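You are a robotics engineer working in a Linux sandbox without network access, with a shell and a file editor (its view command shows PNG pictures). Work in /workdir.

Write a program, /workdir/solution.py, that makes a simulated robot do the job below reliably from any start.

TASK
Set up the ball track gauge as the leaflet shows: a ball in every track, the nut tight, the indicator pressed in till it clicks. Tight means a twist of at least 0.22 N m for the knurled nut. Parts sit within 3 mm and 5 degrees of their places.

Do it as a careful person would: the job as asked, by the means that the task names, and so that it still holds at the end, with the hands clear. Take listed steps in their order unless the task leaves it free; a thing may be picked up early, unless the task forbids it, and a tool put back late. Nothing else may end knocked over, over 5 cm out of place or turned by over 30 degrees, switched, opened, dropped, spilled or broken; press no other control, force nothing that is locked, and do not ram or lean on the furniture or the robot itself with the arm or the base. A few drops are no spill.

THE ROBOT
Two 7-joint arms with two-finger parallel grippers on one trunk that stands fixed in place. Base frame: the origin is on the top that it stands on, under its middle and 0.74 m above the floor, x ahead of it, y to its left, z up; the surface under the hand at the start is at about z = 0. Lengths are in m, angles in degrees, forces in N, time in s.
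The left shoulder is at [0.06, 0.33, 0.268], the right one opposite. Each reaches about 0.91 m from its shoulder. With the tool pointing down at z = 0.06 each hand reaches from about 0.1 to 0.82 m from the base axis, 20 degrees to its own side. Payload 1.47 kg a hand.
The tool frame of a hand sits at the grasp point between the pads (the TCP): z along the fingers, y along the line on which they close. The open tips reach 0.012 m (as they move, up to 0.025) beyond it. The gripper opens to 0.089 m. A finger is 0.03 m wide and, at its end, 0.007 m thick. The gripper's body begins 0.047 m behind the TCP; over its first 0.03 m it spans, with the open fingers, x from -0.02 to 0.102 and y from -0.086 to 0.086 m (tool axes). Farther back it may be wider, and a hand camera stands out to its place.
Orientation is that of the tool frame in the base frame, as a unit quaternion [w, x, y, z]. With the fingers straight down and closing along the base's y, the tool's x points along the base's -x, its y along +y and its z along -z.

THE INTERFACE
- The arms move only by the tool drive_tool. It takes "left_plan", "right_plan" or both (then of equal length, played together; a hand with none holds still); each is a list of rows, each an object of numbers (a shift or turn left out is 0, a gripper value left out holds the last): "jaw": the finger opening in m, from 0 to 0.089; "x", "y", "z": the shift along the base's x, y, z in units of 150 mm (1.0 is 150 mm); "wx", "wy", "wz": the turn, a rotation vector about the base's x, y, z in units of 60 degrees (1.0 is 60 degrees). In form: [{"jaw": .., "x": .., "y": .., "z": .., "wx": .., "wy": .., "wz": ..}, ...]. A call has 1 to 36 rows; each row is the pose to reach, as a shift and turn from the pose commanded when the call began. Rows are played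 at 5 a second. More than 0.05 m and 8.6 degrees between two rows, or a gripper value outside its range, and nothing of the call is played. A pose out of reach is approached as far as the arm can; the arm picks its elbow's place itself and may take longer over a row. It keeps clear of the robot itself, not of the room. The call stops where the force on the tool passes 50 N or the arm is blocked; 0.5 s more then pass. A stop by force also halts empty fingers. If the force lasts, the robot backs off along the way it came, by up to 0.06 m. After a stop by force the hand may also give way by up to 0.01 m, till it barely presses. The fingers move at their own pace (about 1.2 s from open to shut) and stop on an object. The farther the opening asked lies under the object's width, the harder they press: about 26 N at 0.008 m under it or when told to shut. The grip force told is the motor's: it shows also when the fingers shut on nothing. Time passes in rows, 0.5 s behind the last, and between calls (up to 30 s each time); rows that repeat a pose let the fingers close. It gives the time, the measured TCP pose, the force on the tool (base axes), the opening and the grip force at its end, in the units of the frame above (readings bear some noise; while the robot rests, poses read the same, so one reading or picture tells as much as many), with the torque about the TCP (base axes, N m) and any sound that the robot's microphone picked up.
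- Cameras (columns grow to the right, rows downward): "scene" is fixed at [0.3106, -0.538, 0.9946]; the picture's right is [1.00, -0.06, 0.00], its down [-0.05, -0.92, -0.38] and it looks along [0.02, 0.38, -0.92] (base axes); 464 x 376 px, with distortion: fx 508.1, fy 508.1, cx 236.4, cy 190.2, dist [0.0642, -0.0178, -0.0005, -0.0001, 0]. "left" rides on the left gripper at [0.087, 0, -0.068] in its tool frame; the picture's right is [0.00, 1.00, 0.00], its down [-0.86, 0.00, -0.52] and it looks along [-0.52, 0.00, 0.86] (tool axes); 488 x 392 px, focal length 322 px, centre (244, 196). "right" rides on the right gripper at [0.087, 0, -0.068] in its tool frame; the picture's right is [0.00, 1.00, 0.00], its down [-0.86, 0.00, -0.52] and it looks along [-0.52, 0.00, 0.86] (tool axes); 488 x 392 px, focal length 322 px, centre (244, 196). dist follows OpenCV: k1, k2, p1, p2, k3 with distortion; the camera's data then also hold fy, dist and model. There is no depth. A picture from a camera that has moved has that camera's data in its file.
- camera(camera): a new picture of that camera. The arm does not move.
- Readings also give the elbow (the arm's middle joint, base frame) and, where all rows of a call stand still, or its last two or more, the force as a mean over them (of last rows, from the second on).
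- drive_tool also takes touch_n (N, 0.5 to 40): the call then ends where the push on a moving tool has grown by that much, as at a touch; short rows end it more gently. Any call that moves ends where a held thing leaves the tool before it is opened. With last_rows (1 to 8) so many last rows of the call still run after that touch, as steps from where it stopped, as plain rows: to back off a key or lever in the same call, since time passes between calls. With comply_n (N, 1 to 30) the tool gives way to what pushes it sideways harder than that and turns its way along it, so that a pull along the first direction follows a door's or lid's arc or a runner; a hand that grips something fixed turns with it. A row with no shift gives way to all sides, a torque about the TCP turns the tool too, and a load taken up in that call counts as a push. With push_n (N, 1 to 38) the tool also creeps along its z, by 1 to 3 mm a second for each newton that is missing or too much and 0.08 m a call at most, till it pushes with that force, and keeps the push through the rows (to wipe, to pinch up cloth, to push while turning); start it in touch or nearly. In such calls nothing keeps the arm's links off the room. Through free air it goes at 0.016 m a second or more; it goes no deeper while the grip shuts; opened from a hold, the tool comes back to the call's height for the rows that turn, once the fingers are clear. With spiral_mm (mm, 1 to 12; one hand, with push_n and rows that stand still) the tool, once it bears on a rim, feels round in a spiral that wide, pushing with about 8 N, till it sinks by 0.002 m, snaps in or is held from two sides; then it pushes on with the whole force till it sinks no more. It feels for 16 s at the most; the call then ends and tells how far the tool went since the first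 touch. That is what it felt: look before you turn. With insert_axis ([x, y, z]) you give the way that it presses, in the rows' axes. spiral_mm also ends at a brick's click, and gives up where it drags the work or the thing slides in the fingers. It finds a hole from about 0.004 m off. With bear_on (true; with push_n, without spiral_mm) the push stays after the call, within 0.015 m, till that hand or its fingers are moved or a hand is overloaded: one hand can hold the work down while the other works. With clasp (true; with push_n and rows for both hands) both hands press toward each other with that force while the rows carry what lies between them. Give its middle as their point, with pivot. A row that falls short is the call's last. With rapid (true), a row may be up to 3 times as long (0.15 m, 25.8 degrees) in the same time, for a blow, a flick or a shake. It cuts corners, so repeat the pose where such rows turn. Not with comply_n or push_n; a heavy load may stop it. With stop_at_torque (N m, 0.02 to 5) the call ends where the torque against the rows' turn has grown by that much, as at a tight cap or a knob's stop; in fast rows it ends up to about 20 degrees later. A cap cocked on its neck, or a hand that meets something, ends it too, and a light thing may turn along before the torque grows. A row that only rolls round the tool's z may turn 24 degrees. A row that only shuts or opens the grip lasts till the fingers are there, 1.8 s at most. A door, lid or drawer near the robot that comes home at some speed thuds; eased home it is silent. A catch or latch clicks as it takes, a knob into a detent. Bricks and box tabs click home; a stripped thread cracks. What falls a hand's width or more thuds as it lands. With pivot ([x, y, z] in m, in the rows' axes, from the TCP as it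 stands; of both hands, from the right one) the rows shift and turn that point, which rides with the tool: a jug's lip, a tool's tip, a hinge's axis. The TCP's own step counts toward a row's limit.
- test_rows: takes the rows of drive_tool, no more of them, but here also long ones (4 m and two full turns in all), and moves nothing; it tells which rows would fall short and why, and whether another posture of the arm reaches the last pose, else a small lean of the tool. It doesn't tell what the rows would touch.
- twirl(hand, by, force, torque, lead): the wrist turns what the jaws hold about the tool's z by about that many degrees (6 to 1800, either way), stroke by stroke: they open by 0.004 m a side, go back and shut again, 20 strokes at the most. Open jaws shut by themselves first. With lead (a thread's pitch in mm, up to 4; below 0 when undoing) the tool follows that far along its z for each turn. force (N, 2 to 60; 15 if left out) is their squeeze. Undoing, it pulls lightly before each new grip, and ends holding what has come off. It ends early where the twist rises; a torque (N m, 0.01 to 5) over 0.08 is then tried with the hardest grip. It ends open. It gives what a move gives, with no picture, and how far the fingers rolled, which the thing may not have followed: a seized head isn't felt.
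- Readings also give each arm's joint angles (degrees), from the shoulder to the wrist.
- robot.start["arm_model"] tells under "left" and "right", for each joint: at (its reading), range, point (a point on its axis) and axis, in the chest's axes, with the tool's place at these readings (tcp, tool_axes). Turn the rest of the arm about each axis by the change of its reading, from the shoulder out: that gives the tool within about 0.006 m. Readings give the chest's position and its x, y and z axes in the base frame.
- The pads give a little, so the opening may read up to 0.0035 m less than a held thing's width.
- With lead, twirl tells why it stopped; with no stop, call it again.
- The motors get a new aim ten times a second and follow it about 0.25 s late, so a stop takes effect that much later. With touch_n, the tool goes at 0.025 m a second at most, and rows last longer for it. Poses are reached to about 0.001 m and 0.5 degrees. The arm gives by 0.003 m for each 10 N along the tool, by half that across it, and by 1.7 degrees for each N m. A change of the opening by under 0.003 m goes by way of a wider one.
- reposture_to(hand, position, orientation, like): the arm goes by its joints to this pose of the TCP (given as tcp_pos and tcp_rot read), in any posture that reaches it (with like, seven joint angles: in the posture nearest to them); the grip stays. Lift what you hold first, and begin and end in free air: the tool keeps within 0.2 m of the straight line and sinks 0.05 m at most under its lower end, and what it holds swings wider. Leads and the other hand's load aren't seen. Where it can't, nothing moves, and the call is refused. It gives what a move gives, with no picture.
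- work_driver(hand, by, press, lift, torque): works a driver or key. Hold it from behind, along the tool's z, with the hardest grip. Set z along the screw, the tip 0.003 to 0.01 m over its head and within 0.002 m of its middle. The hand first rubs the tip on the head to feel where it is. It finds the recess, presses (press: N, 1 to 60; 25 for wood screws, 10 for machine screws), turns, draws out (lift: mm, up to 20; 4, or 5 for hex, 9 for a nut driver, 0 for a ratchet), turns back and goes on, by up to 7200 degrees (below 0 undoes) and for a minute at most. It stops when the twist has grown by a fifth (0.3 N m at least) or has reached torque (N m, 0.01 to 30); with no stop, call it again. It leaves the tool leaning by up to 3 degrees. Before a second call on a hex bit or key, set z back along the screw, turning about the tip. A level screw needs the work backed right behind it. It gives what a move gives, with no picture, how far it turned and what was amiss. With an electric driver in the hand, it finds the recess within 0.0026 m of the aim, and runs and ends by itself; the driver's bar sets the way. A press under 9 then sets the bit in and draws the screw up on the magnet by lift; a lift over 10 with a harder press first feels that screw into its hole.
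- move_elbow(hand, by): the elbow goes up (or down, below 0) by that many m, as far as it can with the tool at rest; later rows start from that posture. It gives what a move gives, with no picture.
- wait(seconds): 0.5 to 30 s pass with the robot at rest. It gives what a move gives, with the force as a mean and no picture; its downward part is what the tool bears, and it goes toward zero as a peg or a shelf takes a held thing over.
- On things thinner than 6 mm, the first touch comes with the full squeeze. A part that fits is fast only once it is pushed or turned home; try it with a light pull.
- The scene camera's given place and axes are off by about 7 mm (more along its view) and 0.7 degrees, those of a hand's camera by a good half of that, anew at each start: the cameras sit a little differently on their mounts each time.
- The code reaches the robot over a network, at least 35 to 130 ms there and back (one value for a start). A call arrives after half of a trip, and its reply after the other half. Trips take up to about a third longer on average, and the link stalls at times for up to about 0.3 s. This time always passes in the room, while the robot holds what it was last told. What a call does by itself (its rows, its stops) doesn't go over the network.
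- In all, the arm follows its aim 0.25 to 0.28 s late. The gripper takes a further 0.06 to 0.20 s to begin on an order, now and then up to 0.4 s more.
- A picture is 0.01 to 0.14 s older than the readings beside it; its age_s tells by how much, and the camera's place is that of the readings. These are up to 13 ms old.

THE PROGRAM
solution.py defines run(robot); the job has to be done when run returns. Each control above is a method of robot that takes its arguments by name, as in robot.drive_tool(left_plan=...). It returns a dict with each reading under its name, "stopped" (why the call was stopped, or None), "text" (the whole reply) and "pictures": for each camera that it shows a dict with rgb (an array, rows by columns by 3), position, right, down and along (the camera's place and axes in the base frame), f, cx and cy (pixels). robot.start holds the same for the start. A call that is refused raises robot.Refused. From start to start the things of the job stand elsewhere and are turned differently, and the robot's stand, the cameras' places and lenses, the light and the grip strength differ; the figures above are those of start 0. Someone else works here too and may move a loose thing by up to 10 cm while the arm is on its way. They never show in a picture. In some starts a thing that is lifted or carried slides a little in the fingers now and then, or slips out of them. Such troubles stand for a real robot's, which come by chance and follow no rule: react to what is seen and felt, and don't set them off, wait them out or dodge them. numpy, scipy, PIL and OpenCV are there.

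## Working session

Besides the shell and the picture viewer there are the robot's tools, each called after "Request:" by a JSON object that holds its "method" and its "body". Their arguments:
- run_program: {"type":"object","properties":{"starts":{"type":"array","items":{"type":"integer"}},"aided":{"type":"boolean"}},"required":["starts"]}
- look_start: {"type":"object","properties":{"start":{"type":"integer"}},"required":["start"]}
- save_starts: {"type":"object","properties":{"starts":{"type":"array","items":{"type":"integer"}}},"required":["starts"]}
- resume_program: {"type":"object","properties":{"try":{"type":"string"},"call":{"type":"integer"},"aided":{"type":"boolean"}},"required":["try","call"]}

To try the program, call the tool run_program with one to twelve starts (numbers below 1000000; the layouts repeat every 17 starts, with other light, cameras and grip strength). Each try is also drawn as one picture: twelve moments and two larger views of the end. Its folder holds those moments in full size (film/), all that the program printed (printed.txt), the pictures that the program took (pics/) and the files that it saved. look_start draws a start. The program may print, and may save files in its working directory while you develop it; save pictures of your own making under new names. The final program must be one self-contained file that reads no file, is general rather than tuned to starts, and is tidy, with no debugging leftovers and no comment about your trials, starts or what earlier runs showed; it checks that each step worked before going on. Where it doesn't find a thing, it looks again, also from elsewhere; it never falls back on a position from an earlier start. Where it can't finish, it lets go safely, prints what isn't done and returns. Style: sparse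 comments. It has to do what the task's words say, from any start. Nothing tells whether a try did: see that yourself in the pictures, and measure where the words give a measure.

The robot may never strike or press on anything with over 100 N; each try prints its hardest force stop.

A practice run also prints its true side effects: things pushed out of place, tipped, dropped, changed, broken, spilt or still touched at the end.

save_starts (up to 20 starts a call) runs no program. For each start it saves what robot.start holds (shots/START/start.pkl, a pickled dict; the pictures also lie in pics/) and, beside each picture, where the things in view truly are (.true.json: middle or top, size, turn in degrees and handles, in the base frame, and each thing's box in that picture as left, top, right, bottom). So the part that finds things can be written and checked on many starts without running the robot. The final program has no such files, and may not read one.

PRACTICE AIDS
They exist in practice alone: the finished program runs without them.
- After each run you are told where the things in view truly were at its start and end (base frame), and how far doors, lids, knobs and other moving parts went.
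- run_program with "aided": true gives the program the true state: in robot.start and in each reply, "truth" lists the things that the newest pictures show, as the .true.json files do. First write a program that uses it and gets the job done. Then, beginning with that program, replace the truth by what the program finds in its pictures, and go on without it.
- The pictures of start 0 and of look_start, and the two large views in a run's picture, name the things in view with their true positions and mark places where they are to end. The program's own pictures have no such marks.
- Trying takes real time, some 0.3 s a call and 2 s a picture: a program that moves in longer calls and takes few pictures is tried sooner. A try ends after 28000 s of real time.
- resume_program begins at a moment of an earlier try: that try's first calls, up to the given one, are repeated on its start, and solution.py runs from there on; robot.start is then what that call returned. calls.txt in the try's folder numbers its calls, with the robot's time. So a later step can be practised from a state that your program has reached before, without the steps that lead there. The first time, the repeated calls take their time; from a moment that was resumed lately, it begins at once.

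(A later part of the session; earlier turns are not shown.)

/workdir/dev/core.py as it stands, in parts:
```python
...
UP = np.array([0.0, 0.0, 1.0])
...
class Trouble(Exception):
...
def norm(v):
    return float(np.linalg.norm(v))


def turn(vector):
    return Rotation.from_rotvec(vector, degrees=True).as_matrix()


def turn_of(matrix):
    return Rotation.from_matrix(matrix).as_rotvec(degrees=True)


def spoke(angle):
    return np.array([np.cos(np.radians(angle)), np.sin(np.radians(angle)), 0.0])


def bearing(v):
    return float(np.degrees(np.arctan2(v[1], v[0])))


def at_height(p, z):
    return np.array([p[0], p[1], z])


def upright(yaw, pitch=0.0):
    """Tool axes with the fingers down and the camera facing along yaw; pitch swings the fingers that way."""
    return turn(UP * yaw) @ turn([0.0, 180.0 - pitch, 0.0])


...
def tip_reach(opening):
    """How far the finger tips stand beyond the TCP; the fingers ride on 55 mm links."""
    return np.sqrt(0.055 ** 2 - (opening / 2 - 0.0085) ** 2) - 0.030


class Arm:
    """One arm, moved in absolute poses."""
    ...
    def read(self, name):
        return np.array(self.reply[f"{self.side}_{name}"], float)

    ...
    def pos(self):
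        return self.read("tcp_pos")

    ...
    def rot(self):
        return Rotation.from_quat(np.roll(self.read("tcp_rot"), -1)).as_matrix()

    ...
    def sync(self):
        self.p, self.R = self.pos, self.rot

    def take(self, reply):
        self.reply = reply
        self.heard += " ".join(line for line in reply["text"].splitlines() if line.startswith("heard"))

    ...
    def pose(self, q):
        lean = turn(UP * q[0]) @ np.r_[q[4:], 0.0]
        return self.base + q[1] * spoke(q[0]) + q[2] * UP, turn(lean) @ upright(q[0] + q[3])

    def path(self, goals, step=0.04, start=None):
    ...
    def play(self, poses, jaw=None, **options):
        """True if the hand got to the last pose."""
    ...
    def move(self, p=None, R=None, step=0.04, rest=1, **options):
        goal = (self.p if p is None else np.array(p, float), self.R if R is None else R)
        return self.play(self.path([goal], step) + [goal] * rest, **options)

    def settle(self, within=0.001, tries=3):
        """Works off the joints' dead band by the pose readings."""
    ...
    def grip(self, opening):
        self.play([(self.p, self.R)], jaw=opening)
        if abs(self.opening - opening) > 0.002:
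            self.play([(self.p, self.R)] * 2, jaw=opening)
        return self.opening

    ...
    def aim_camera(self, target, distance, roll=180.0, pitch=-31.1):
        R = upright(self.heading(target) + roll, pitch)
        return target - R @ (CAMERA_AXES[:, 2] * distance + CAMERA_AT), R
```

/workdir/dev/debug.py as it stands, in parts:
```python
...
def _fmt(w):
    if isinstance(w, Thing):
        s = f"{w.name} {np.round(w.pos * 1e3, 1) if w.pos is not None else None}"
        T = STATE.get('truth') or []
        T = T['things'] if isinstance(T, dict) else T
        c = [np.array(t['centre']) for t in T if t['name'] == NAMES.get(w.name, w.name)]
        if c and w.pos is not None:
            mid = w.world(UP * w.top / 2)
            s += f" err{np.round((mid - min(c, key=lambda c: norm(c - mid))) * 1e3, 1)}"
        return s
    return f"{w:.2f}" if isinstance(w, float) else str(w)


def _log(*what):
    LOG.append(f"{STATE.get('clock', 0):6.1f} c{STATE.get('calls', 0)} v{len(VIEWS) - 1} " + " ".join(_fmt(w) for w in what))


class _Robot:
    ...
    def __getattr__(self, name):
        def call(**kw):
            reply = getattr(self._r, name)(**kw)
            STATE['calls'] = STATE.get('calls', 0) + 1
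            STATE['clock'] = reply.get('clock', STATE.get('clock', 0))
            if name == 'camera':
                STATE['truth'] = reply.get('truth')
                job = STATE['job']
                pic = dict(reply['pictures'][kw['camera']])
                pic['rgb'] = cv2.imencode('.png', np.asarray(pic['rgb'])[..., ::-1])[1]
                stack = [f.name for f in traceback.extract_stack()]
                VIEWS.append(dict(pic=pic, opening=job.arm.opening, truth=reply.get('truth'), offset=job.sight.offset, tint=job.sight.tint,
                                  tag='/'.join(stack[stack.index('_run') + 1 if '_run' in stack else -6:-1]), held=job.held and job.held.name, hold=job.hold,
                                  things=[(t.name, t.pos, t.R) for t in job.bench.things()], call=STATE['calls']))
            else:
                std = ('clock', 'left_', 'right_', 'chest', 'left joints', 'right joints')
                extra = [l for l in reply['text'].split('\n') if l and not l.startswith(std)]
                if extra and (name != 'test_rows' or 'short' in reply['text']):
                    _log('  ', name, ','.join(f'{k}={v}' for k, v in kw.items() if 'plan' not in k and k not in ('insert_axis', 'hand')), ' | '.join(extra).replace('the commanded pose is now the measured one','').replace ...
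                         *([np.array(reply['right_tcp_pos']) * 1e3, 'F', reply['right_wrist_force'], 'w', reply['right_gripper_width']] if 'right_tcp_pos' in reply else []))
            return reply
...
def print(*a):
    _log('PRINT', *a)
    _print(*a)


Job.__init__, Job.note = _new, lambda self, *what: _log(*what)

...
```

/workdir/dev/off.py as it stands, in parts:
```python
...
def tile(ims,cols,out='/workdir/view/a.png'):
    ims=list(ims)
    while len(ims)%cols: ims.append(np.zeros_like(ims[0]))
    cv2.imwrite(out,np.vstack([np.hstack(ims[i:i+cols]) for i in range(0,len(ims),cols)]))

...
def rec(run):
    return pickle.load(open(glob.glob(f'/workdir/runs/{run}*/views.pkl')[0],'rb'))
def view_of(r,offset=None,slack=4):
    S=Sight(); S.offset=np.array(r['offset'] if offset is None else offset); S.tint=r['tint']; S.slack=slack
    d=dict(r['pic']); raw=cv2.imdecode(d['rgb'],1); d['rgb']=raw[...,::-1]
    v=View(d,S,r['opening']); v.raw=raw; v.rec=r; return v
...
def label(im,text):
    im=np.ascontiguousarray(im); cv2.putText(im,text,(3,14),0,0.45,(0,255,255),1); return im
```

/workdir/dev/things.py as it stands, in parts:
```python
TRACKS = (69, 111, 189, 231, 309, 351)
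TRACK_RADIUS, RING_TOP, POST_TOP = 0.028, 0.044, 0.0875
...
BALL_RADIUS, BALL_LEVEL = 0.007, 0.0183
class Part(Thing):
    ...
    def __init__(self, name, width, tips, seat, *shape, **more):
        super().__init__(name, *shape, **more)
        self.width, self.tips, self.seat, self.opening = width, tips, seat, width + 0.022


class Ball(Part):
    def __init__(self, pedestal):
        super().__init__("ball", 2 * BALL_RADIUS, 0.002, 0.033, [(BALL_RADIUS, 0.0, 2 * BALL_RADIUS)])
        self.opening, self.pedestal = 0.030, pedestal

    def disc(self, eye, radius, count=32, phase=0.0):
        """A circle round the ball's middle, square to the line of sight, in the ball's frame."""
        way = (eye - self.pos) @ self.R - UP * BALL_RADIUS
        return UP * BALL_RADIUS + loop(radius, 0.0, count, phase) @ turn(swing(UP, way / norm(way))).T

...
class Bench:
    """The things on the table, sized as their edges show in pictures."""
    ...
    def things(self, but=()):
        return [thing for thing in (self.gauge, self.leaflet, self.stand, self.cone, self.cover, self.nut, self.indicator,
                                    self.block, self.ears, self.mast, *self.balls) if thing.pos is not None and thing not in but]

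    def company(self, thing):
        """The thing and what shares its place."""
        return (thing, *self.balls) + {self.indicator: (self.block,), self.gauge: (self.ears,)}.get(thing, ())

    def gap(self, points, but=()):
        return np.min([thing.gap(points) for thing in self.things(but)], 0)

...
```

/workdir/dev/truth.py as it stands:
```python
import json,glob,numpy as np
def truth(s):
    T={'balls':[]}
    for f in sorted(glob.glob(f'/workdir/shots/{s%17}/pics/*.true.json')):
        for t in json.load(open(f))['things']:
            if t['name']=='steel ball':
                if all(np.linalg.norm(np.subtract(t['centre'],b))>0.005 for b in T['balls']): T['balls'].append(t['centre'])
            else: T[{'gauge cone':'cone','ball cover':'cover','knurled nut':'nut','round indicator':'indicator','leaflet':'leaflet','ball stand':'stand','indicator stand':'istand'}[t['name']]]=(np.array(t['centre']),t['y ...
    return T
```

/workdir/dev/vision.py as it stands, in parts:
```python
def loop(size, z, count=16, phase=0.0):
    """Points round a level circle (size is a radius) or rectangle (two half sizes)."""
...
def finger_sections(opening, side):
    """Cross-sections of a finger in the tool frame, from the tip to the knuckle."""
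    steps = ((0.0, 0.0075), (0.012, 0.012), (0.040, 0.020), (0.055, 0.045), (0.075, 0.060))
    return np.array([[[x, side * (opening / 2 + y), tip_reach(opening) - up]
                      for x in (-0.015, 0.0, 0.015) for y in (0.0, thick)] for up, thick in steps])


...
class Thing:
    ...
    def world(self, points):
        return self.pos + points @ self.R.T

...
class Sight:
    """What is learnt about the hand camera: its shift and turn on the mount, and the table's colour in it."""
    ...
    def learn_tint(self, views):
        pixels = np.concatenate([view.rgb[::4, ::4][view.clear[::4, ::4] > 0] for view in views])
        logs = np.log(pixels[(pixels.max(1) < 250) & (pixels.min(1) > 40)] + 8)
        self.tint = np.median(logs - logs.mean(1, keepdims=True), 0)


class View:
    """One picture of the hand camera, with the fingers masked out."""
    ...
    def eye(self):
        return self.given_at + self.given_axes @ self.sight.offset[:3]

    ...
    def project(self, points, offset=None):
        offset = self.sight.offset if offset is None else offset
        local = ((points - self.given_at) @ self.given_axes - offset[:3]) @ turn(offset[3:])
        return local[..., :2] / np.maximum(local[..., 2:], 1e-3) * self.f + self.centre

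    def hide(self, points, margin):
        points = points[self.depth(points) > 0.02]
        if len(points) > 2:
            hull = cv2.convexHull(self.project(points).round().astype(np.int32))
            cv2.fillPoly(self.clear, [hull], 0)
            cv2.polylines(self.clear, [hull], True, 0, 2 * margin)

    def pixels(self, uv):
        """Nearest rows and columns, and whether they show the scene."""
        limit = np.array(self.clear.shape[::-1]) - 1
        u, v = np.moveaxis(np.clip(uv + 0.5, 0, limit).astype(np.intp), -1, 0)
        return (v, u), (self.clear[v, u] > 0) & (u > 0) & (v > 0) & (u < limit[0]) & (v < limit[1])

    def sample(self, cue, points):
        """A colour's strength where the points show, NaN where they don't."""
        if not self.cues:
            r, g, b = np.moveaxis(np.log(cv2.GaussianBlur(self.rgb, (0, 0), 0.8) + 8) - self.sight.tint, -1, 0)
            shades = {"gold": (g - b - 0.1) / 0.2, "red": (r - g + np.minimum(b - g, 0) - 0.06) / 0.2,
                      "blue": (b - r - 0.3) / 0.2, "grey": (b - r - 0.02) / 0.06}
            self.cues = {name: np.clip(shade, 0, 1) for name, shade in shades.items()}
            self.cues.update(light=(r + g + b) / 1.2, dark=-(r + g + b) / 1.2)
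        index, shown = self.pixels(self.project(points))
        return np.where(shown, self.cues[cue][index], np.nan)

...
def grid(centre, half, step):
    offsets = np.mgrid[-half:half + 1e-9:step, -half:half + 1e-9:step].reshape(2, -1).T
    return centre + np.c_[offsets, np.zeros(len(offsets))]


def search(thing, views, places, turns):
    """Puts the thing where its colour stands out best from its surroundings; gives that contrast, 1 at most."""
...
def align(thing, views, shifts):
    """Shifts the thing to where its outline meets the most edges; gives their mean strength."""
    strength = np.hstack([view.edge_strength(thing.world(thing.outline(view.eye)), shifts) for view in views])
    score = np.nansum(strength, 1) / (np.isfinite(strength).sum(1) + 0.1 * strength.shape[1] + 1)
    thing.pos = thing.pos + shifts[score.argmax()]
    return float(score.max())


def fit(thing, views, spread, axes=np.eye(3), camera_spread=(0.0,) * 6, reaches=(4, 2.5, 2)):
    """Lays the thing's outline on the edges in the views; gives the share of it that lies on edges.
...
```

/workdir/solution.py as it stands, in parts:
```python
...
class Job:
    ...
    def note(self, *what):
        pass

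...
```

View /workdir/runs/014_start4/film.png

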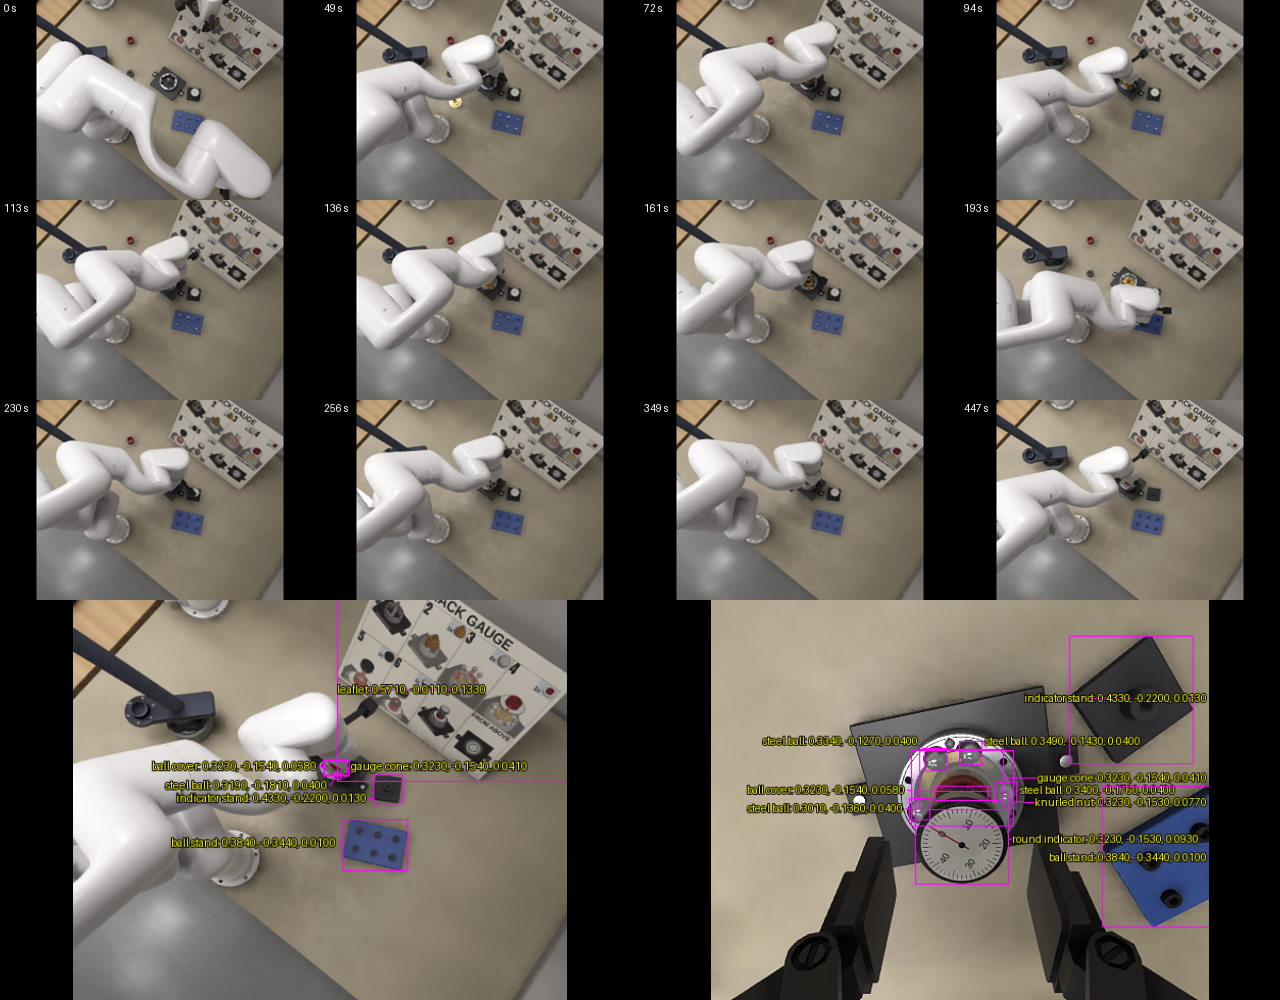

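```bash
cd /workdir; cat > /tmp/a.py <<'E'
exec(open('/workdir/dev/off.py').read())
R=rec('014_start4')
ims=[label(view_of(R[i]).raw.copy(),f"{i} {R[i]['tag']}") for i in (10,11,12,13,15,16,36,41,46,50,51,52)]
tile(ims,4)
print(len(R))
E
python3 /tmp/a.py; cat runs/014_start4/printed.txt; nproc; free -g
```

```text
53
cpu 41 clock 447.2 calls 183 views 53
2
               total        used        free      shared  buff/cache   available
Mem:               3           0           3           0           0           3
Swap:              0           0           0
```

View /workdir/view/a.png

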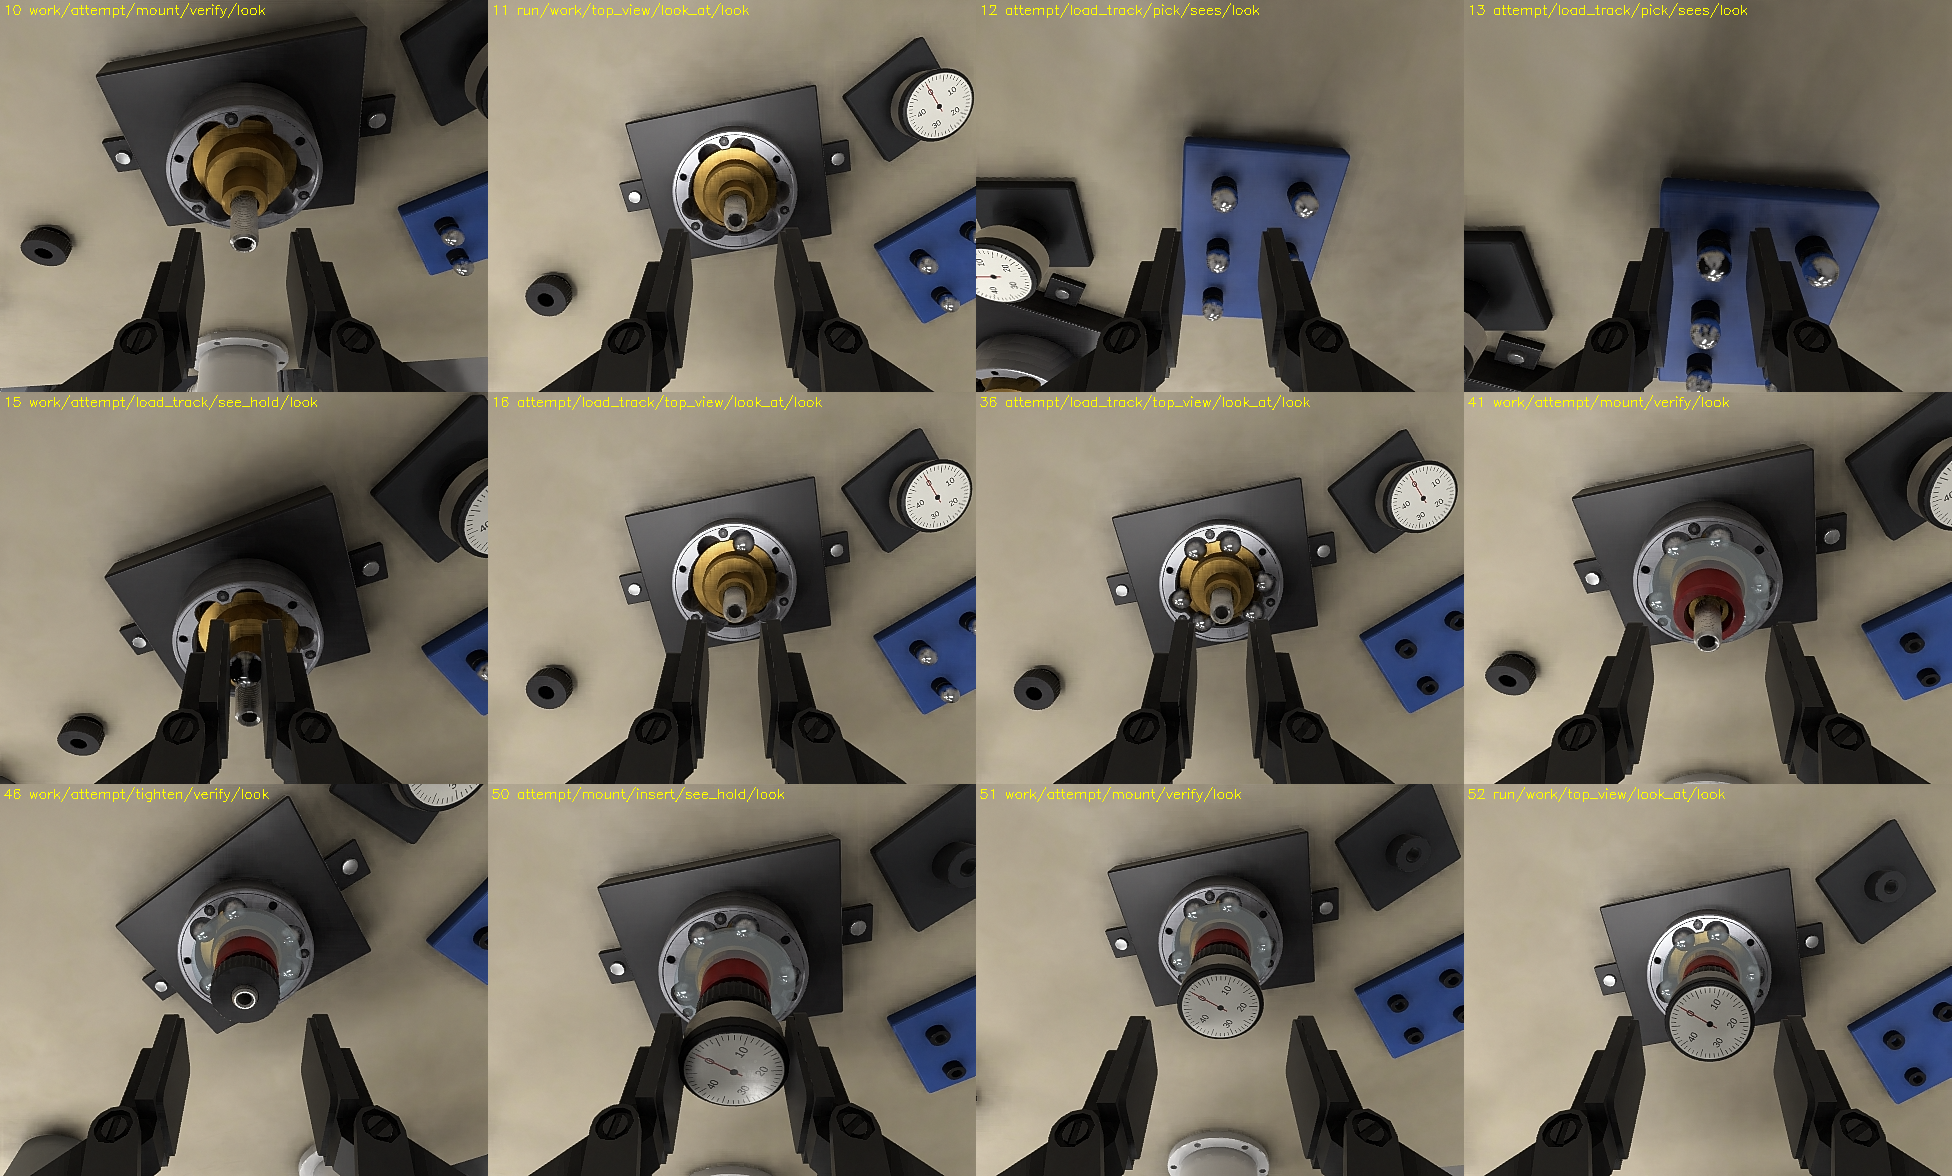

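```bash
cd /workdir; cp dev/task.py dev/task_v1.py; cat > dev/task.py <<'E'


class Setback(Trouble):
    """A step went wrong in a way that another try may mend."""


def hand_points(opening):
    """Points on the fingers, the gripper's body and the camera, in the tool frame."""
    sections = np.concatenate([finger_sections(opening, side)[:4, None] for side in (-1, 1)], 1)
    fingers = np.concatenate([a + (b - a) * t for a, b in zip(sections, sections[1:]) for t in (0, 0.33, 0.67)])
    body = [[x, y, z] for x in np.linspace(-0.02, 0.104, 9) for y in (-0.03, -0.01, 0.01, 0.03) for z in (-0.047, -0.09)]
    return np.vstack([fingers.reshape(-1, 3), body])


class Hand(Arm):
    """The working arm with what it holds; it keeps clear of the things on the bench."""

    def __init__(self, robot, bench):
        super().__init__(robot, "right")
        self.bench, self.held, self.hold = bench, None, None

    def moving_points(self, opening):
        if self.held is None:
            return hand_points(opening)
        shell = np.concatenate([loop(solid.size, z, 12) for solid in self.held.solids for z in (solid.low, solid.high)])
        return np.vstack([hand_points(opening), self.hold[0] + shell @ self.hold[1].T])

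    def clearance(self, poses, opening, but=()):
        points = self.moving_points(opening)
        return float(self.bench.gap(np.concatenate([p + points @ R.T for p, R in poses]), (self.held, *but)).min())

    def go(self, p, R, jaw=None):
        """Up, across and down, no higher than it takes to clear everything. False if the pose is out of reach."""
        opening = max(self.opening, jaw or 0.0)
        depth = -min((self.moving_points(opening) @ axes[2]).min() for axes in (self.R, R))
        for height in np.array([0.058, 0.08, 0.102, 0.125, 0.16, 0.22, 0.30]) + depth:
            up, over = (at_height(self.p, max(self.p[2], height)), self.R), (at_height(p, max(p[2], height)), R)
            if self.clearance([up] + self.path([over], 0.015, up), opening) > 0.011:
                break
        poses = self.path([up], 0.025) + [up] if up[0][2] > self.p[2] + 0.002 else []
        poses += self.path([over], 0.03 if self.held else 0.04, up)
        poses += [over] + self.path([(p, R)], 0.02, over) if over[0][2] > p[2] + 0.002 else []
        arrived = self.play(poses + [(p, R)] * 2, jaw)
        self.check_hold()
        if self.reply["stopped"]:
            raise Setback("the arm was stopped on its way")
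        return arrived

    def take_hold(self, part):
        self.held, self.hold = part, (self.rot.T @ (part.pos - self.pos), self.rot.T @ part.R)

    def check_hold(self):
        part = self.held
        if part is not None:
            part.pos, part.R = self.pos + self.rot @ self.hold[0], self.rot @ self.hold[1]
            if self.opening < part.width - 0.005 or "left the tool" in self.reply["text"]:
                self.held, part.astray = None, True
                raise Setback(f"the {part.name} slipped out of the fingers")

    def let_go(self, opening):
        self.held = None
        self.grip(opening)

    def pose_for(self, foot, yaw):
        """The tool pose that has the held part upright with its foot at this point."""
        axis = self.hold[1][:, 2]
        R = upright(yaw, np.degrees(np.arctan2(-axis[0], -axis[2])))
        return foot - R @ self.hold[0], R

    def choose_grasp(self, part):
        """The most upright tool axes that the arm reaches with room round the hand."""
        options = []
        for lean in (0, 10, 15, 20, 25)[norm((part.pos - self.base)[:2]) < 0.17:]:
            for roll in range(60, 301, 15) if lean == 0 else range(135, 226, 15):
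                R = upright(self.heading(part.pos) + roll, lean)
                p = part.grasp_point(R)
                room = min(self.clearance([(p, R)], opening, (part,)) for opening in (part.opening, part.width))
                if room > 0.001:
                    options.append((lean / 10 + abs(roll - 180) / 90 + 300 * max(0.0, 0.010 - room), p, R))
        for _, p, R in sorted(options, key=lambda option: option[0])[:40]:
            if self.reaches([(p + UP * 0.08, R), (p - 0.004 * spoke(self.heading(p)), R)]):
                return R
        raise Trouble(f"the {part.name} lies where the hand can't get at it")


SWEEP = ((-10, 0.275), (32, 0.32), (62, 0.42), (-50, 0.30), (95, 0.30), (10, 0.48), (60, 0.58))


class Eyes:
    """Finds and measures things with the hand's camera."""

    def __init__(self, hand):
        self.hand, self.bench, self.sight = hand, hand.bench, Sight()

    def look(self):
        view = View(self.hand.robot.camera(camera="right")["pictures"]["right"], self.sight, self.hand.opening)
        self.hide_leaflet([view])
        return view

    def hide_leaflet(self, views):
        leaflet = self.bench.leaflet
        for view in views if leaflet.pos is not None else ():
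            view.hide(leaflet.world(loop(leaflet.solids[0].size, 0.0, 80)), 6)

    def look_at(self, target, distance, roll=180.0, pitch=-31.1):
        self.hand.go(*self.hand.aim_camera(target, distance, roll, pitch), jaw=0.075)
        return self.look()

    def sweep_view(self, heading, radius):
        return self.look_at(self.hand.base + radius * spoke(heading), 0.48)

    def confirm(self, thing, views):
        """Measures a thing that is about where it is thought to be; it keeps its pose if it isn't there."""
        old, oblong = (thing.pos, thing.R), len(thing.yaws) > 1
        strength = align(thing, views, grid(np.zeros(3), 0.014, 0.001))
        edges = fit(thing, views, (0.01, 0.01, 0, 0, 0, 5 * oblong), reaches=(5, 4, 2.5, 2) if oblong else (3, 2))
        contrast = search(thing, views, thing.pos[None], [thing.R])
        note("confirm", thing, strength, edges, contrast)
        if edges < 0.3 or contrast < 0.25:
            thing.pos, thing.R = old
            return False
        self.bench.follow(thing)
        return True

    def spot(self, thing, views, centre, half):
        """Looks for the thing within half of centre; it keeps its pose if it isn't there."""
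        old, step = (thing.pos, thing.R), min(np.abs(thing.outer[:, 0]).max() / 7, 0.015)
        places = grid(at_height(centre, thing.level), half, step)
        places = places[self.bench.gap(at_height(places, 0.004), self.bench.company(thing)) > 0.005]
        contrast = search(thing, views, places, [turn(UP * yaw) @ thing.rest for yaw in thing.yaws])
        note("spot", thing, contrast)
        if contrast > 0.4:
            if len(thing.yaws) > 1:
                search(thing, views, grid(thing.pos, 1.5 * step, step / 3), [turn(UP * yaw) @ thing.R for yaw in range(-6, 7, 2)])
                thing.R = turn(UP * 180.0 * (old[0] is not None and thing.R[:, 0] @ old[1][:, 0] < 0)) @ thing.R
            if self.confirm(thing, views):
                return True
        thing.pos, thing.R = old
        return False

    def survey(self):
        bench, middle = self.bench, self.hand.base + 0.3 * spoke(35)
        views = [self.sweep_view(*aim) for aim in SWEEP[:3]]
        self.sight.learn_tint(views)
        for aim in SWEEP[3:] + (None,):
            if bench.leaflet.pos is None and self.spot(bench.leaflet, views, middle, 0.42):
                self.hide_leaflet(views)
            wanted = (bench.gauge, bench.stand, bench.cone, bench.cover, bench.indicator, bench.nut)
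            missing = [thing.name for thing in wanted if thing.pos is None and not self.spot(thing, views, middle, 0.45)]
            if not missing:
                return views
            if aim:
                views.append(self.sweep_view(*aim))
        raise Trouble("not found: " + ", ".join(missing))

    def measure_gauge(self, far_views):
        """Views from several sides give both the gauge's pose and the way the camera sits on its mount."""
        gauge = self.bench.gauge
        views = [self.look_at(gauge.world(UP * 0.03), *aim) for aim in ((0.26, 180, -12), (0.22, 105, 0), (0.22, 255, 0))]
        edges = fit(gauge, views + far_views, (0.01, 0.01, 0, 0, 0, 3), camera_spread=(0.004,) * 3 + (0.5,) * 3,
                    reaches=(16, 12, 8, 5, 3, 2, 2))
        note("gauge", gauge, edges, self.sight.offset * [1e3, 1e3, 1e3, 1, 1, 1])
        if edges < 0.4:
            raise Trouble("the gauge could not be measured")
        self.sight.slack = 4
        spots = np.array([[self.bench.track(angle + flip, 0.032, RING_TOP) for angle in TRACKS] for flip in (0, 180)])
        darkness = np.nanmean([view.sample("dark", spots) for view in views], (0, 2))
        gauge.R = turn(UP * 180.0 * darkness.argmax()) @ gauge.R
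        self.bench.follow(gauge)

    def find(self, thing):
        """Looks round the thing's last place, then over the whole table."""
        last = at_height(thing.pos, 0.0)
        if self.spot(thing, [self.look_at(last, 0.36, pitch=-10)], last, 0.16):
            return
        for aim in SWEEP:
            if self.spot(thing, [self.sweep_view(*aim)], self.hand.base + aim[1] * spoke(aim[0]), 0.36):
                return
        raise Trouble(f"the {thing.name} is nowhere to be seen")

    def find_ball(self, ball):
        last = at_height(ball.pos, 0.0)
        self.look_at(last, 0.30, pitch=-10)
        for aim in SWEEP[:3]:
            self.sweep_view(*aim)
        raise Trouble("a ball is nowhere to be seen")

    def see_hold(self):
        """The held part's pose in the tool frame, as its outline shows it."""
        part, hold, view = self.hand.held, self.hand.hold, self.look()
        part.pos, part.R = view.tool_p + view.tool_R @ hold[0], view.tool_R @ hold[1]
        edges = fit(part, [view], (0.004, 0.0003, 0.004, 0, 0 if isinstance(part, Ball) else 6, 0), view.tool_R,
                    reaches=(12, 8, 5, 3, 2, 2))
        seen = view.tool_R.T @ (part.pos - view.tool_p), view.tool_R.T @ part.R
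        note("hold", part, edges, (seen[0] - hold[0]) * 1e3, turn_of(seen[1] @ hold[1].T))
        self.hand.check_hold()
        return seen

    def see_tracks(self):
        """The colours where each track's ball would show, and on the gauge round them; the post hides no track."""
        gauge, ball = self.bench.gauge, Ball(None)
        roll = 120 + (bearing(gauge.R[:, 0]) + 30 - self.hand.heading(gauge.pos)) % 120
        view, discs = self.look_at(gauge.world(UP * RING_TOP), 0.20, roll, -12), []
        for angle in TRACKS:
            ball.pos = self.bench.track(angle)
            discs.append(ball.world(np.vstack([ball.disc(view.eye, 0.0017 * k, 6 * k) for k in (1, 2, 3)])))
        around = gauge.world(np.vstack([loop(0.038, RING_TOP, 48), loop(0.016, 0.046, 24), loop((0.058, 0.048), 0.017, 48)]))
        return view.colours(np.array(discs)), view.colours(around)

    def empty_tracks(self, bare):
        """The tracks that still look as they did on the bare ring."""
        tracks, around = (now - then for now, then in zip(self.see_tracks(), bare))
        change = np.nanmedian(np.linalg.norm(tracks - np.nanmedian(around, 0), axis=-1), 1)
        note("tracks", change)
        return [angle for angle, amount in zip(TRACKS, change) if not amount > 0.35]

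    def on_post(self, part):
        """Whether the part shows at its place on the gauge."""
        gauge, view = self.bench.gauge, self.look()
        part.pos, part.R = gauge.world(UP * part.seat), np.eye(3)
        edges = fit(part, [view], (0.0005, 0.0005, 0.003, 0, 0, 0))
        note("on post", part, edges, (part.pos - gauge.world(UP * part.seat)) * 1e3)
        part.pos = gauge.world(UP * part.seat)
        return edges > 0.3


class Job:
    def __init__(self, robot):
        self.robot, self.bench = robot, Bench()
        self.hand = Hand(robot, self.bench)
        self.eyes = Eyes(self.hand)
        self.taken_from, self.first_seen = None, None

    def sight(self, part):
        """Measures the part, or the stand that it sits on, from where the hand is."""
        thing = self.bench.stand if part.pedestal is not None else part
        if not self.eyes.confirm(thing, [self.eyes.look()]):
            self.eyes.find(thing)
            raise Setback(f"the {part.name} is not where it was")

    def pick(self, part):
        hand = self.hand
        if hand.held is part:
            return
        if part.astray:
            self.eyes.find_ball(part) if isinstance(part, Ball) else self.eyes.find(part)
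            part.astray = False
        R = hand.choose_grasp(part)
        p = part.grasp_point(R)
        hand.go(at_height(p, max(0.092, p[2] + 0.035)), R, part.opening)
        self.sight(part)
        for _ in range(3):
            p = part.grasp_point(R)
            if hand.clearance([(p, R)], part.opening, (part,)) < 0:
                raise Setback(f"there is no room for this grasp of the {part.name}")
            if not hand.play(hand.path([(at_height(p, hand.p[2]), R), (p, R)], 0.005) + [(p, R)], touch_n=4):
                hand.move(hand.p + UP * 0.02, step=0.01)
                self.sight(part)
                raise Setback(f"the hand did not get down to the {part.name}")
            hand.settle()
            self.sight(part)
            miss = (part.grasp_point(R) - hand.pos) @ R
            note("miss", miss * 1e3)
            if abs(miss[0]) < 0.002 and abs(miss[1]) < 0.0015:
                break
        part.pedestal = None
        if abs(hand.grip(0.0) - part.width) > 0.003:
            hand.grip(part.opening)
            part.astray = True
            raise Setback(f"the fingers did not close on the {part.name}")
        part.pos = part.pos - R[:, 1] * ((part.pos - hand.pos) @ R[:, 1])
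        hand.take_hold(part)
        self.taken_from, self.first_seen = (hand.pos, R), self.eyes.see_hold()
        hand.move(hand.p + UP * 0.02, step=0.005, rest=0)
        hand.check_hold()

    def put_back(self):
        hand, (p, R) = self.hand, self.taken_from
        part = hand.held
        hand.go(p + UP * 0.025, R)
        hand.move(p, step=0.005, touch_n=3)
        hand.check_hold()
        hand.let_go(part.opening)

    def allow_for_slide(self):
        seen, first = self.eyes.see_hold(), self.first_seen
        shift, twist = seen[0] - first[0], seen[1] @ first[1].T
        note("slide", shift * 1e3, turn_of(twist))

    def insert(self, part, push, seat):
        """Feels the held part onto the post, and down until its foot is at the seat's height."""
        hand, gauge = self.hand, self.bench.gauge
        yaw = hand.heading(gauge.pos) + 180
        for spiral in (3, 5, 7):
            hand.go(*hand.pose_for(gauge.world(UP * (POST_TOP + 0.016)), yaw))
            self.allow_for_slide()
            hand.move(*hand.pose_for(gauge.world(UP * (POST_TOP + 0.006)), yaw), touch_n=4)
            hand.settle()
            hand.check_hold()
            hand.heard = ""
            for _ in range(2):
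                hand.play([(hand.p, hand.R)] * 2, push_n=push, spiral_mm=spiral, insert_axis=[0, 0, -1])
                hand.check_hold()
                note("inserted", part, (part.pos - gauge.world(UP * seat)) * 1e3, hand.heard)
                if part.pos[2] < seat + 0.006 or "snap" in hand.heard:
                    return
                if part.pos[2] > POST_TOP - 0.006:
                    break
            hand.move(hand.p + UP * (POST_TOP + 0.016 - part.pos[2]), step=0.005, touch_n=10)
            hand.check_hold()
        self.put_back()
        raise Setback(f"the {part.name} did not go down the post")

    def release(self, part):
        self.hand.let_go(part.width + 0.012)
        self.hand.move(self.hand.p + UP * 0.04, step=0.01)
        if not self.eyes.on_post(part):
            part.astray = True
            raise Setback(f"the {part.name} doesn't show on the post")

    def mount(self, part):
        self.pick(part)
        self.insert(part, 10, part.seat)
        self.release(part)

    def load_track(self, ball, angle):
        hand, track = self.hand, self.bench.track(angle)
        self.pick(ball)
        heading = hand.heading(track)
        R = upright(heading + 90 + (bearing(track - self.bench.gauge.pos) - heading - 90) % 180)
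        p = at_height(track - R @ hand.hold[0], 0.0505 + tip_reach(ball.width))
        hand.go(p + UP * 0.025, R)
        self.allow_for_slide()
        hand.move(p, step=0.005, touch_n=3)
        hand.settle()
        hand.check_hold()
        hand.let_go(0.020)
        hand.move(hand.p + UP * 0.03, step=0.01, rest=0)

    def fill_tracks(self):
        bare, empty, waiting = self.eyes.see_tracks(), list(TRACKS), list(self.bench.balls)

        def next_ball():
            ball = waiting[0]
            self.load_track(ball, empty[0])
            empty[:] = self.eyes.empty_tracks(bare)
            if len(empty) >= len(waiting):
                ball.astray = True
                raise Setback("the ball did not land in its track")
            waiting.pop(0).pos = None

        while empty:
            self.attempt(next_ball)

    def screw_on(self, nut):
        self.pick(nut)
        self.insert(nut, 8, nut.seat + 0.004)
        self.hand.let_go(nut.width + 0.010)

    def tighten(self, nut):
        hand, gauge = self.hand, self.bench.gauge
        self.attempt(self.screw_on, nut)
        nut.pos, R = gauge.world(UP * (nut.seat + 0.004)), upright(hand.heading(gauge.pos) + 180)
        hand.move(nut.grasp_point(R), R, step=0.005, touch_n=4)
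        hand.settle()
        for _ in range(5):
            hand.take(self.robot.twirl(hand="right", by=900, force=15, torque=0.3, lead=1.0))
            hand.sync()
            if hand.reply["stopped"]:
                break
        if "rose to the torque" not in str(hand.reply["stopped"]):
            raise Trouble("the nut did not come tight")
        self.release(nut)

    def press_in(self, indicator):
        hand = self.hand
        self.pick(indicator)
        self.insert(indicator, 6, indicator.seat)
        for push in (12, 20):
            if "snap" not in hand.heard:
                hand.play([(hand.p, hand.R)] * 5, push_n=push, insert_axis=[0, 0, -1])
        if "snap" not in hand.heard:
            raise Trouble("the indicator did not click")
        self.release(indicator)

    def attempt(self, step, *arguments):
        for _ in range(6):
            try:
                return step(*arguments)
            except Setback as setback:
                print(f"{setback}; trying again")
        raise Trouble("it kept going wrong")

    def get_ready(self):
        left = Arm(self.robot, "left")
        left.move(left.base + 0.22 * spoke(-45) + 0.64 * UP, rest=0)
        self.eyes.measure_gauge(self.eyes.survey())

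    def withdraw(self):
        hand = self.hand
        try:
            if hand.held is not None:
                self.put_back()
        except Setback as setback:
            print(setback)
            hand.let_go(min(hand.opening + 0.012, 0.089))
        hand.move(at_height(hand.p, max(hand.p[2], 0.22)), step=0.02)

    def work(self):
        bench = self.bench
        steps = [("finding the parts", self.get_ready), ("the cone", self.attempt, self.mount, bench.cone),
                 ("the balls", self.fill_tracks), ("the cover", self.attempt, self.mount, bench.cover),
                 ("the nut", self.tighten, bench.nut), ("the indicator", self.attempt, self.press_in, bench.indicator)]
        try:
            while steps:
                steps[0][1](*steps[0][2:])
                steps.pop(0)
            print("The gauge is set up.")
        except (Trouble, self.robot.Refused) as trouble:
            print(f"Stopped because {trouble}. Not done: {', '.join(step[0] for step in steps)}.")
        self.withdraw()


def run(robot):
    Job(robot).work()
E
python3 - <<'E'
import re
p='/workdir/dev/things.py'; s=open(p).read()
s=s.replace('''        self.width, self.tips, self.seat, self.opening = width, tips, seat, width + 0.022

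''','''        self.width, self.tips, self.seat, self.opening = width, tips, seat, width + 0.022
        self.astray, self.pedestal = False, None

    def grasp_point(self, R):
        """The TCP's place for a grasp with these tool axes; leaning fingers stand higher by their low corner."""
        tips = self.pos + UP * (self.tips + 0.015 * abs(R[2, 0])) + R[:, 2] * [0.006, 0.006, 0.0]
        return tips - R[:, 2] * tip_reach(self.width)

''')
s=s.replace('''    def disc(self, eye''','''    def grasp_point(self, R):
        tips = self.pos + UP * BALL_RADIUS + R[:, 2] * (BALL_RADIUS - self.tips)
        tips[2] = max(tips[2], 0.0015 + 0.015 * abs(R[2, 0]))
        return tips - R[:, 2] * tip_reach(self.width)

    def disc(self, eye''')
s=s.replace('''    def gap(self, points, but=()):''','''    def follow(self, thing):
        """Brings what goes with a thing to its new pose."""
        if thing is self.gauge:
            self.ears.pos, self.ears.R = thing.pos, thing.R
        elif thing is self.indicator:
            self.block.pos = at_height(thing.pos, 0.0)
        elif thing is self.stand:
            for ball in self.balls:
                ball.pos = ball.pos if ball.pedestal is None else thing.world(ball.pedestal)

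    def gap(self, points, but=()):''')
open(p,'w').write(s)
p='/workdir/dev/core.py'; s=open(p).read()
s=s.replace('''    return np.array([p[0], p[1], z])''','''    return p * np.array([1.0, 1.0, 0.0]) + UP * z''')
open(p,'w').write(s)
p='/workdir/dev/vision.py'; s=open(p).read()
s=s.replace('''    def sample(self, cue, points):''','''    def colours(self, points):
        index, shown = self.pixels(self.project(points))
        return np.where(shown[..., None], np.log(self.rgb[index] + 20), np.nan)

    def sample(self, cue, points):''')
open(p,'w').write(s)
p='/workdir/dev/debug.py'; s=open(p).read()
s=s.replace("job.arm.opening","job.hand.opening").replace("job.sight.","job.eyes.sight.").replace("job.held and job.held.name, hold=job.hold","job.hand.held and job.hand.held.name, hold=job.hand.hold")
s=s.replace("Job.__init__, Job.note = _new, lambda self, *what: _log(*what)","Job.__init__, note = _new, _log")
s=s.replace("'left joints', 'right joints')","'left joints', 'right joints', 'head pan')")
s=s.replace("""            s += f" err{np.round((mid - min(c, key=lambda c: norm(c - mid))) * 1e3, 1)}\"""","""            s += f" err{np.round((mid - min(c, key=lambda c: norm(c - mid))) * 1e3, 1)}\"""")
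open(p,'w').write(s)
E
cat > dev/build.sh <<'E'
#!/bin/bash
cd /workdir; cat dev/core.py dev/vision.py dev/things.py dev/task.py > /tmp/all.py
if [ $# -eq 0 ]; then grep -v '^ *note(' /tmp/all.py > solution.py; else cat /tmp/all.py "$@" > solution.py; fi
python3 -c "import ast;ast.parse(open('/workdir/solution.py').read())"; python3 -m pyflakes solution.py 2>/dev/null; wc -l solution.py
E
dev/build.sh dev/debug.py
```

```text
992 solution.py
```

Request:
{"method": "run_program", "body": {"starts": [1,13], "aided": true}}

```text
start 1: the program ran to its end; ended at 452 s after 183 calls; force stops 0; side effects: none; picture: runs/015_start1/film.png
truly, at the start (base frame, m): gauge cone middle [0.116, -0.079, 0.023], turned -133.0 degrees; steel ball middle [0.336, -0.38, 0.025], turned -152.0 degrees; steel ball middle [0.356, -0.417, 0.025], turned -152.0 degrees; steel ball middle [0.353, -0.323, 0.025], turned -152.0 degrees; steel ball middle [0.373, -0.36, 0.025], turned -152.0 degrees; steel ball middle [0.393, -0.397, 0.025], turned -152.0 degrees; ball cover middle [0.126, 0.086, 0.011], turned -142.0 degrees; knurled nut middle [0.072, -0.169, 0.008], turned -108.0 degrees; round indicator middle [0.487, -0.278, 0.031], turned -52.0 degrees; leaflet middle [0.551, 0.015, 0.133], turned -38.0 degrees; ball stand middle [0.355, -0.37, 0.01], turned -62.0 degrees; indicator stand middle [0.487, -0.278, 0.013], turned -52.0 degrees
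truly, at the end (base frame, m): gauge cone middle [0.324, -0.153, 0.041], turned 180.0 degrees; steel ball middle [0.34, -0.176, 0.04], turned 154.0 degrees; steel ball middle [0.334, -0.127, 0.04], turned -40.0 degrees; steel ball middle [0.301, -0.136, 0.04], turned 174.0 degrees; steel ball middle [0.349, -0.143, 0.04], turned -102.0 degrees; ball cover middle [0.324, -0.154, 0.058], turned 176.0 degrees; knurled nut middle [0.323, -0.153, 0.077], turned -76.0 degrees; round indicator middle [0.323, -0.153, 0.093], turned -25.0 degrees; indicator stand middle [0.487, -0.277, 0.013], turned -52.0 degrees; ball stand middle [0.355, -0.37, 0.01], turned -62.0 degrees; leaflet middle [0.551, 0.015, 0.133], turned -38.0 degrees
The gauge is set up.
cpu 50 clock 451.8 calls 183 views 57

start 13: the program ran to its end; ended at 452 s after 193 calls; force stops 0; side effects: none; picture: runs/015_start13/film.png
truly, at the start (base frame, m): gauge cone middle [0.215, -0.045, 0.023], turned 168.0 degrees; steel ball middle [0.174, -0.321, 0.025], turned -174.0 degrees; steel ball middle [0.178, -0.362, 0.025], turned -174.0 degrees; steel ball middle [0.183, -0.404, 0.025], turned -174.0 degrees; steel ball middle [0.216, -0.316, 0.025], turned -174.0 degrees; steel ball middle [0.22, -0.358, 0.025], turned -174.0 degrees; steel ball middle [0.225, -0.4, 0.025], turned -174.0 degrees; ball cover middle [0.181, 0.081, 0.011], turned 154.0 degrees; knurled nut middle [0.095, 0.064, 0.008], turned 149.0 degrees; round indicator middle [0.408, -0.384, 0.031], turned -90.0 degrees; leaflet middle [0.52, -0.115, 0.133], turned -88.0 degrees
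truly, at the end (base frame, m): gauge cone middle [0.27, -0.187, 0.041], turned 142.0 degrees; steel ball middle [0.267, -0.215, 0.04], turned -115.0 degrees; steel ball middle [0.248, -0.17, 0.04], turned 168.0 degrees; steel ball middle [0.296, -0.176, 0.04], turned -133.0 degrees; steel ball middle [0.266, -0.159, 0.04], turned -61.0 degrees; steel ball middle [0.296, -0.198, 0.04], turned -166.0 degrees; ball cover middle [0.27, -0.186, 0.058], turned 113.0 degrees; knurled nut middle [0.27, -0.187, 0.077], turned -174.0 degrees; round indicator middle [0.27, -0.187, 0.093], turned -46.0 degrees; ball stand middle [0.199, -0.36, 0.01], turned -84.0 degrees; leaflet middle [0.52, -0.115, 0.133], turned -88.0 degrees; indicator stand middle [0.408, -0.384, 0.013], turned -90.0 degrees
The gauge is set up.
cpu 51 clock 451.5 calls 193 views 57
```

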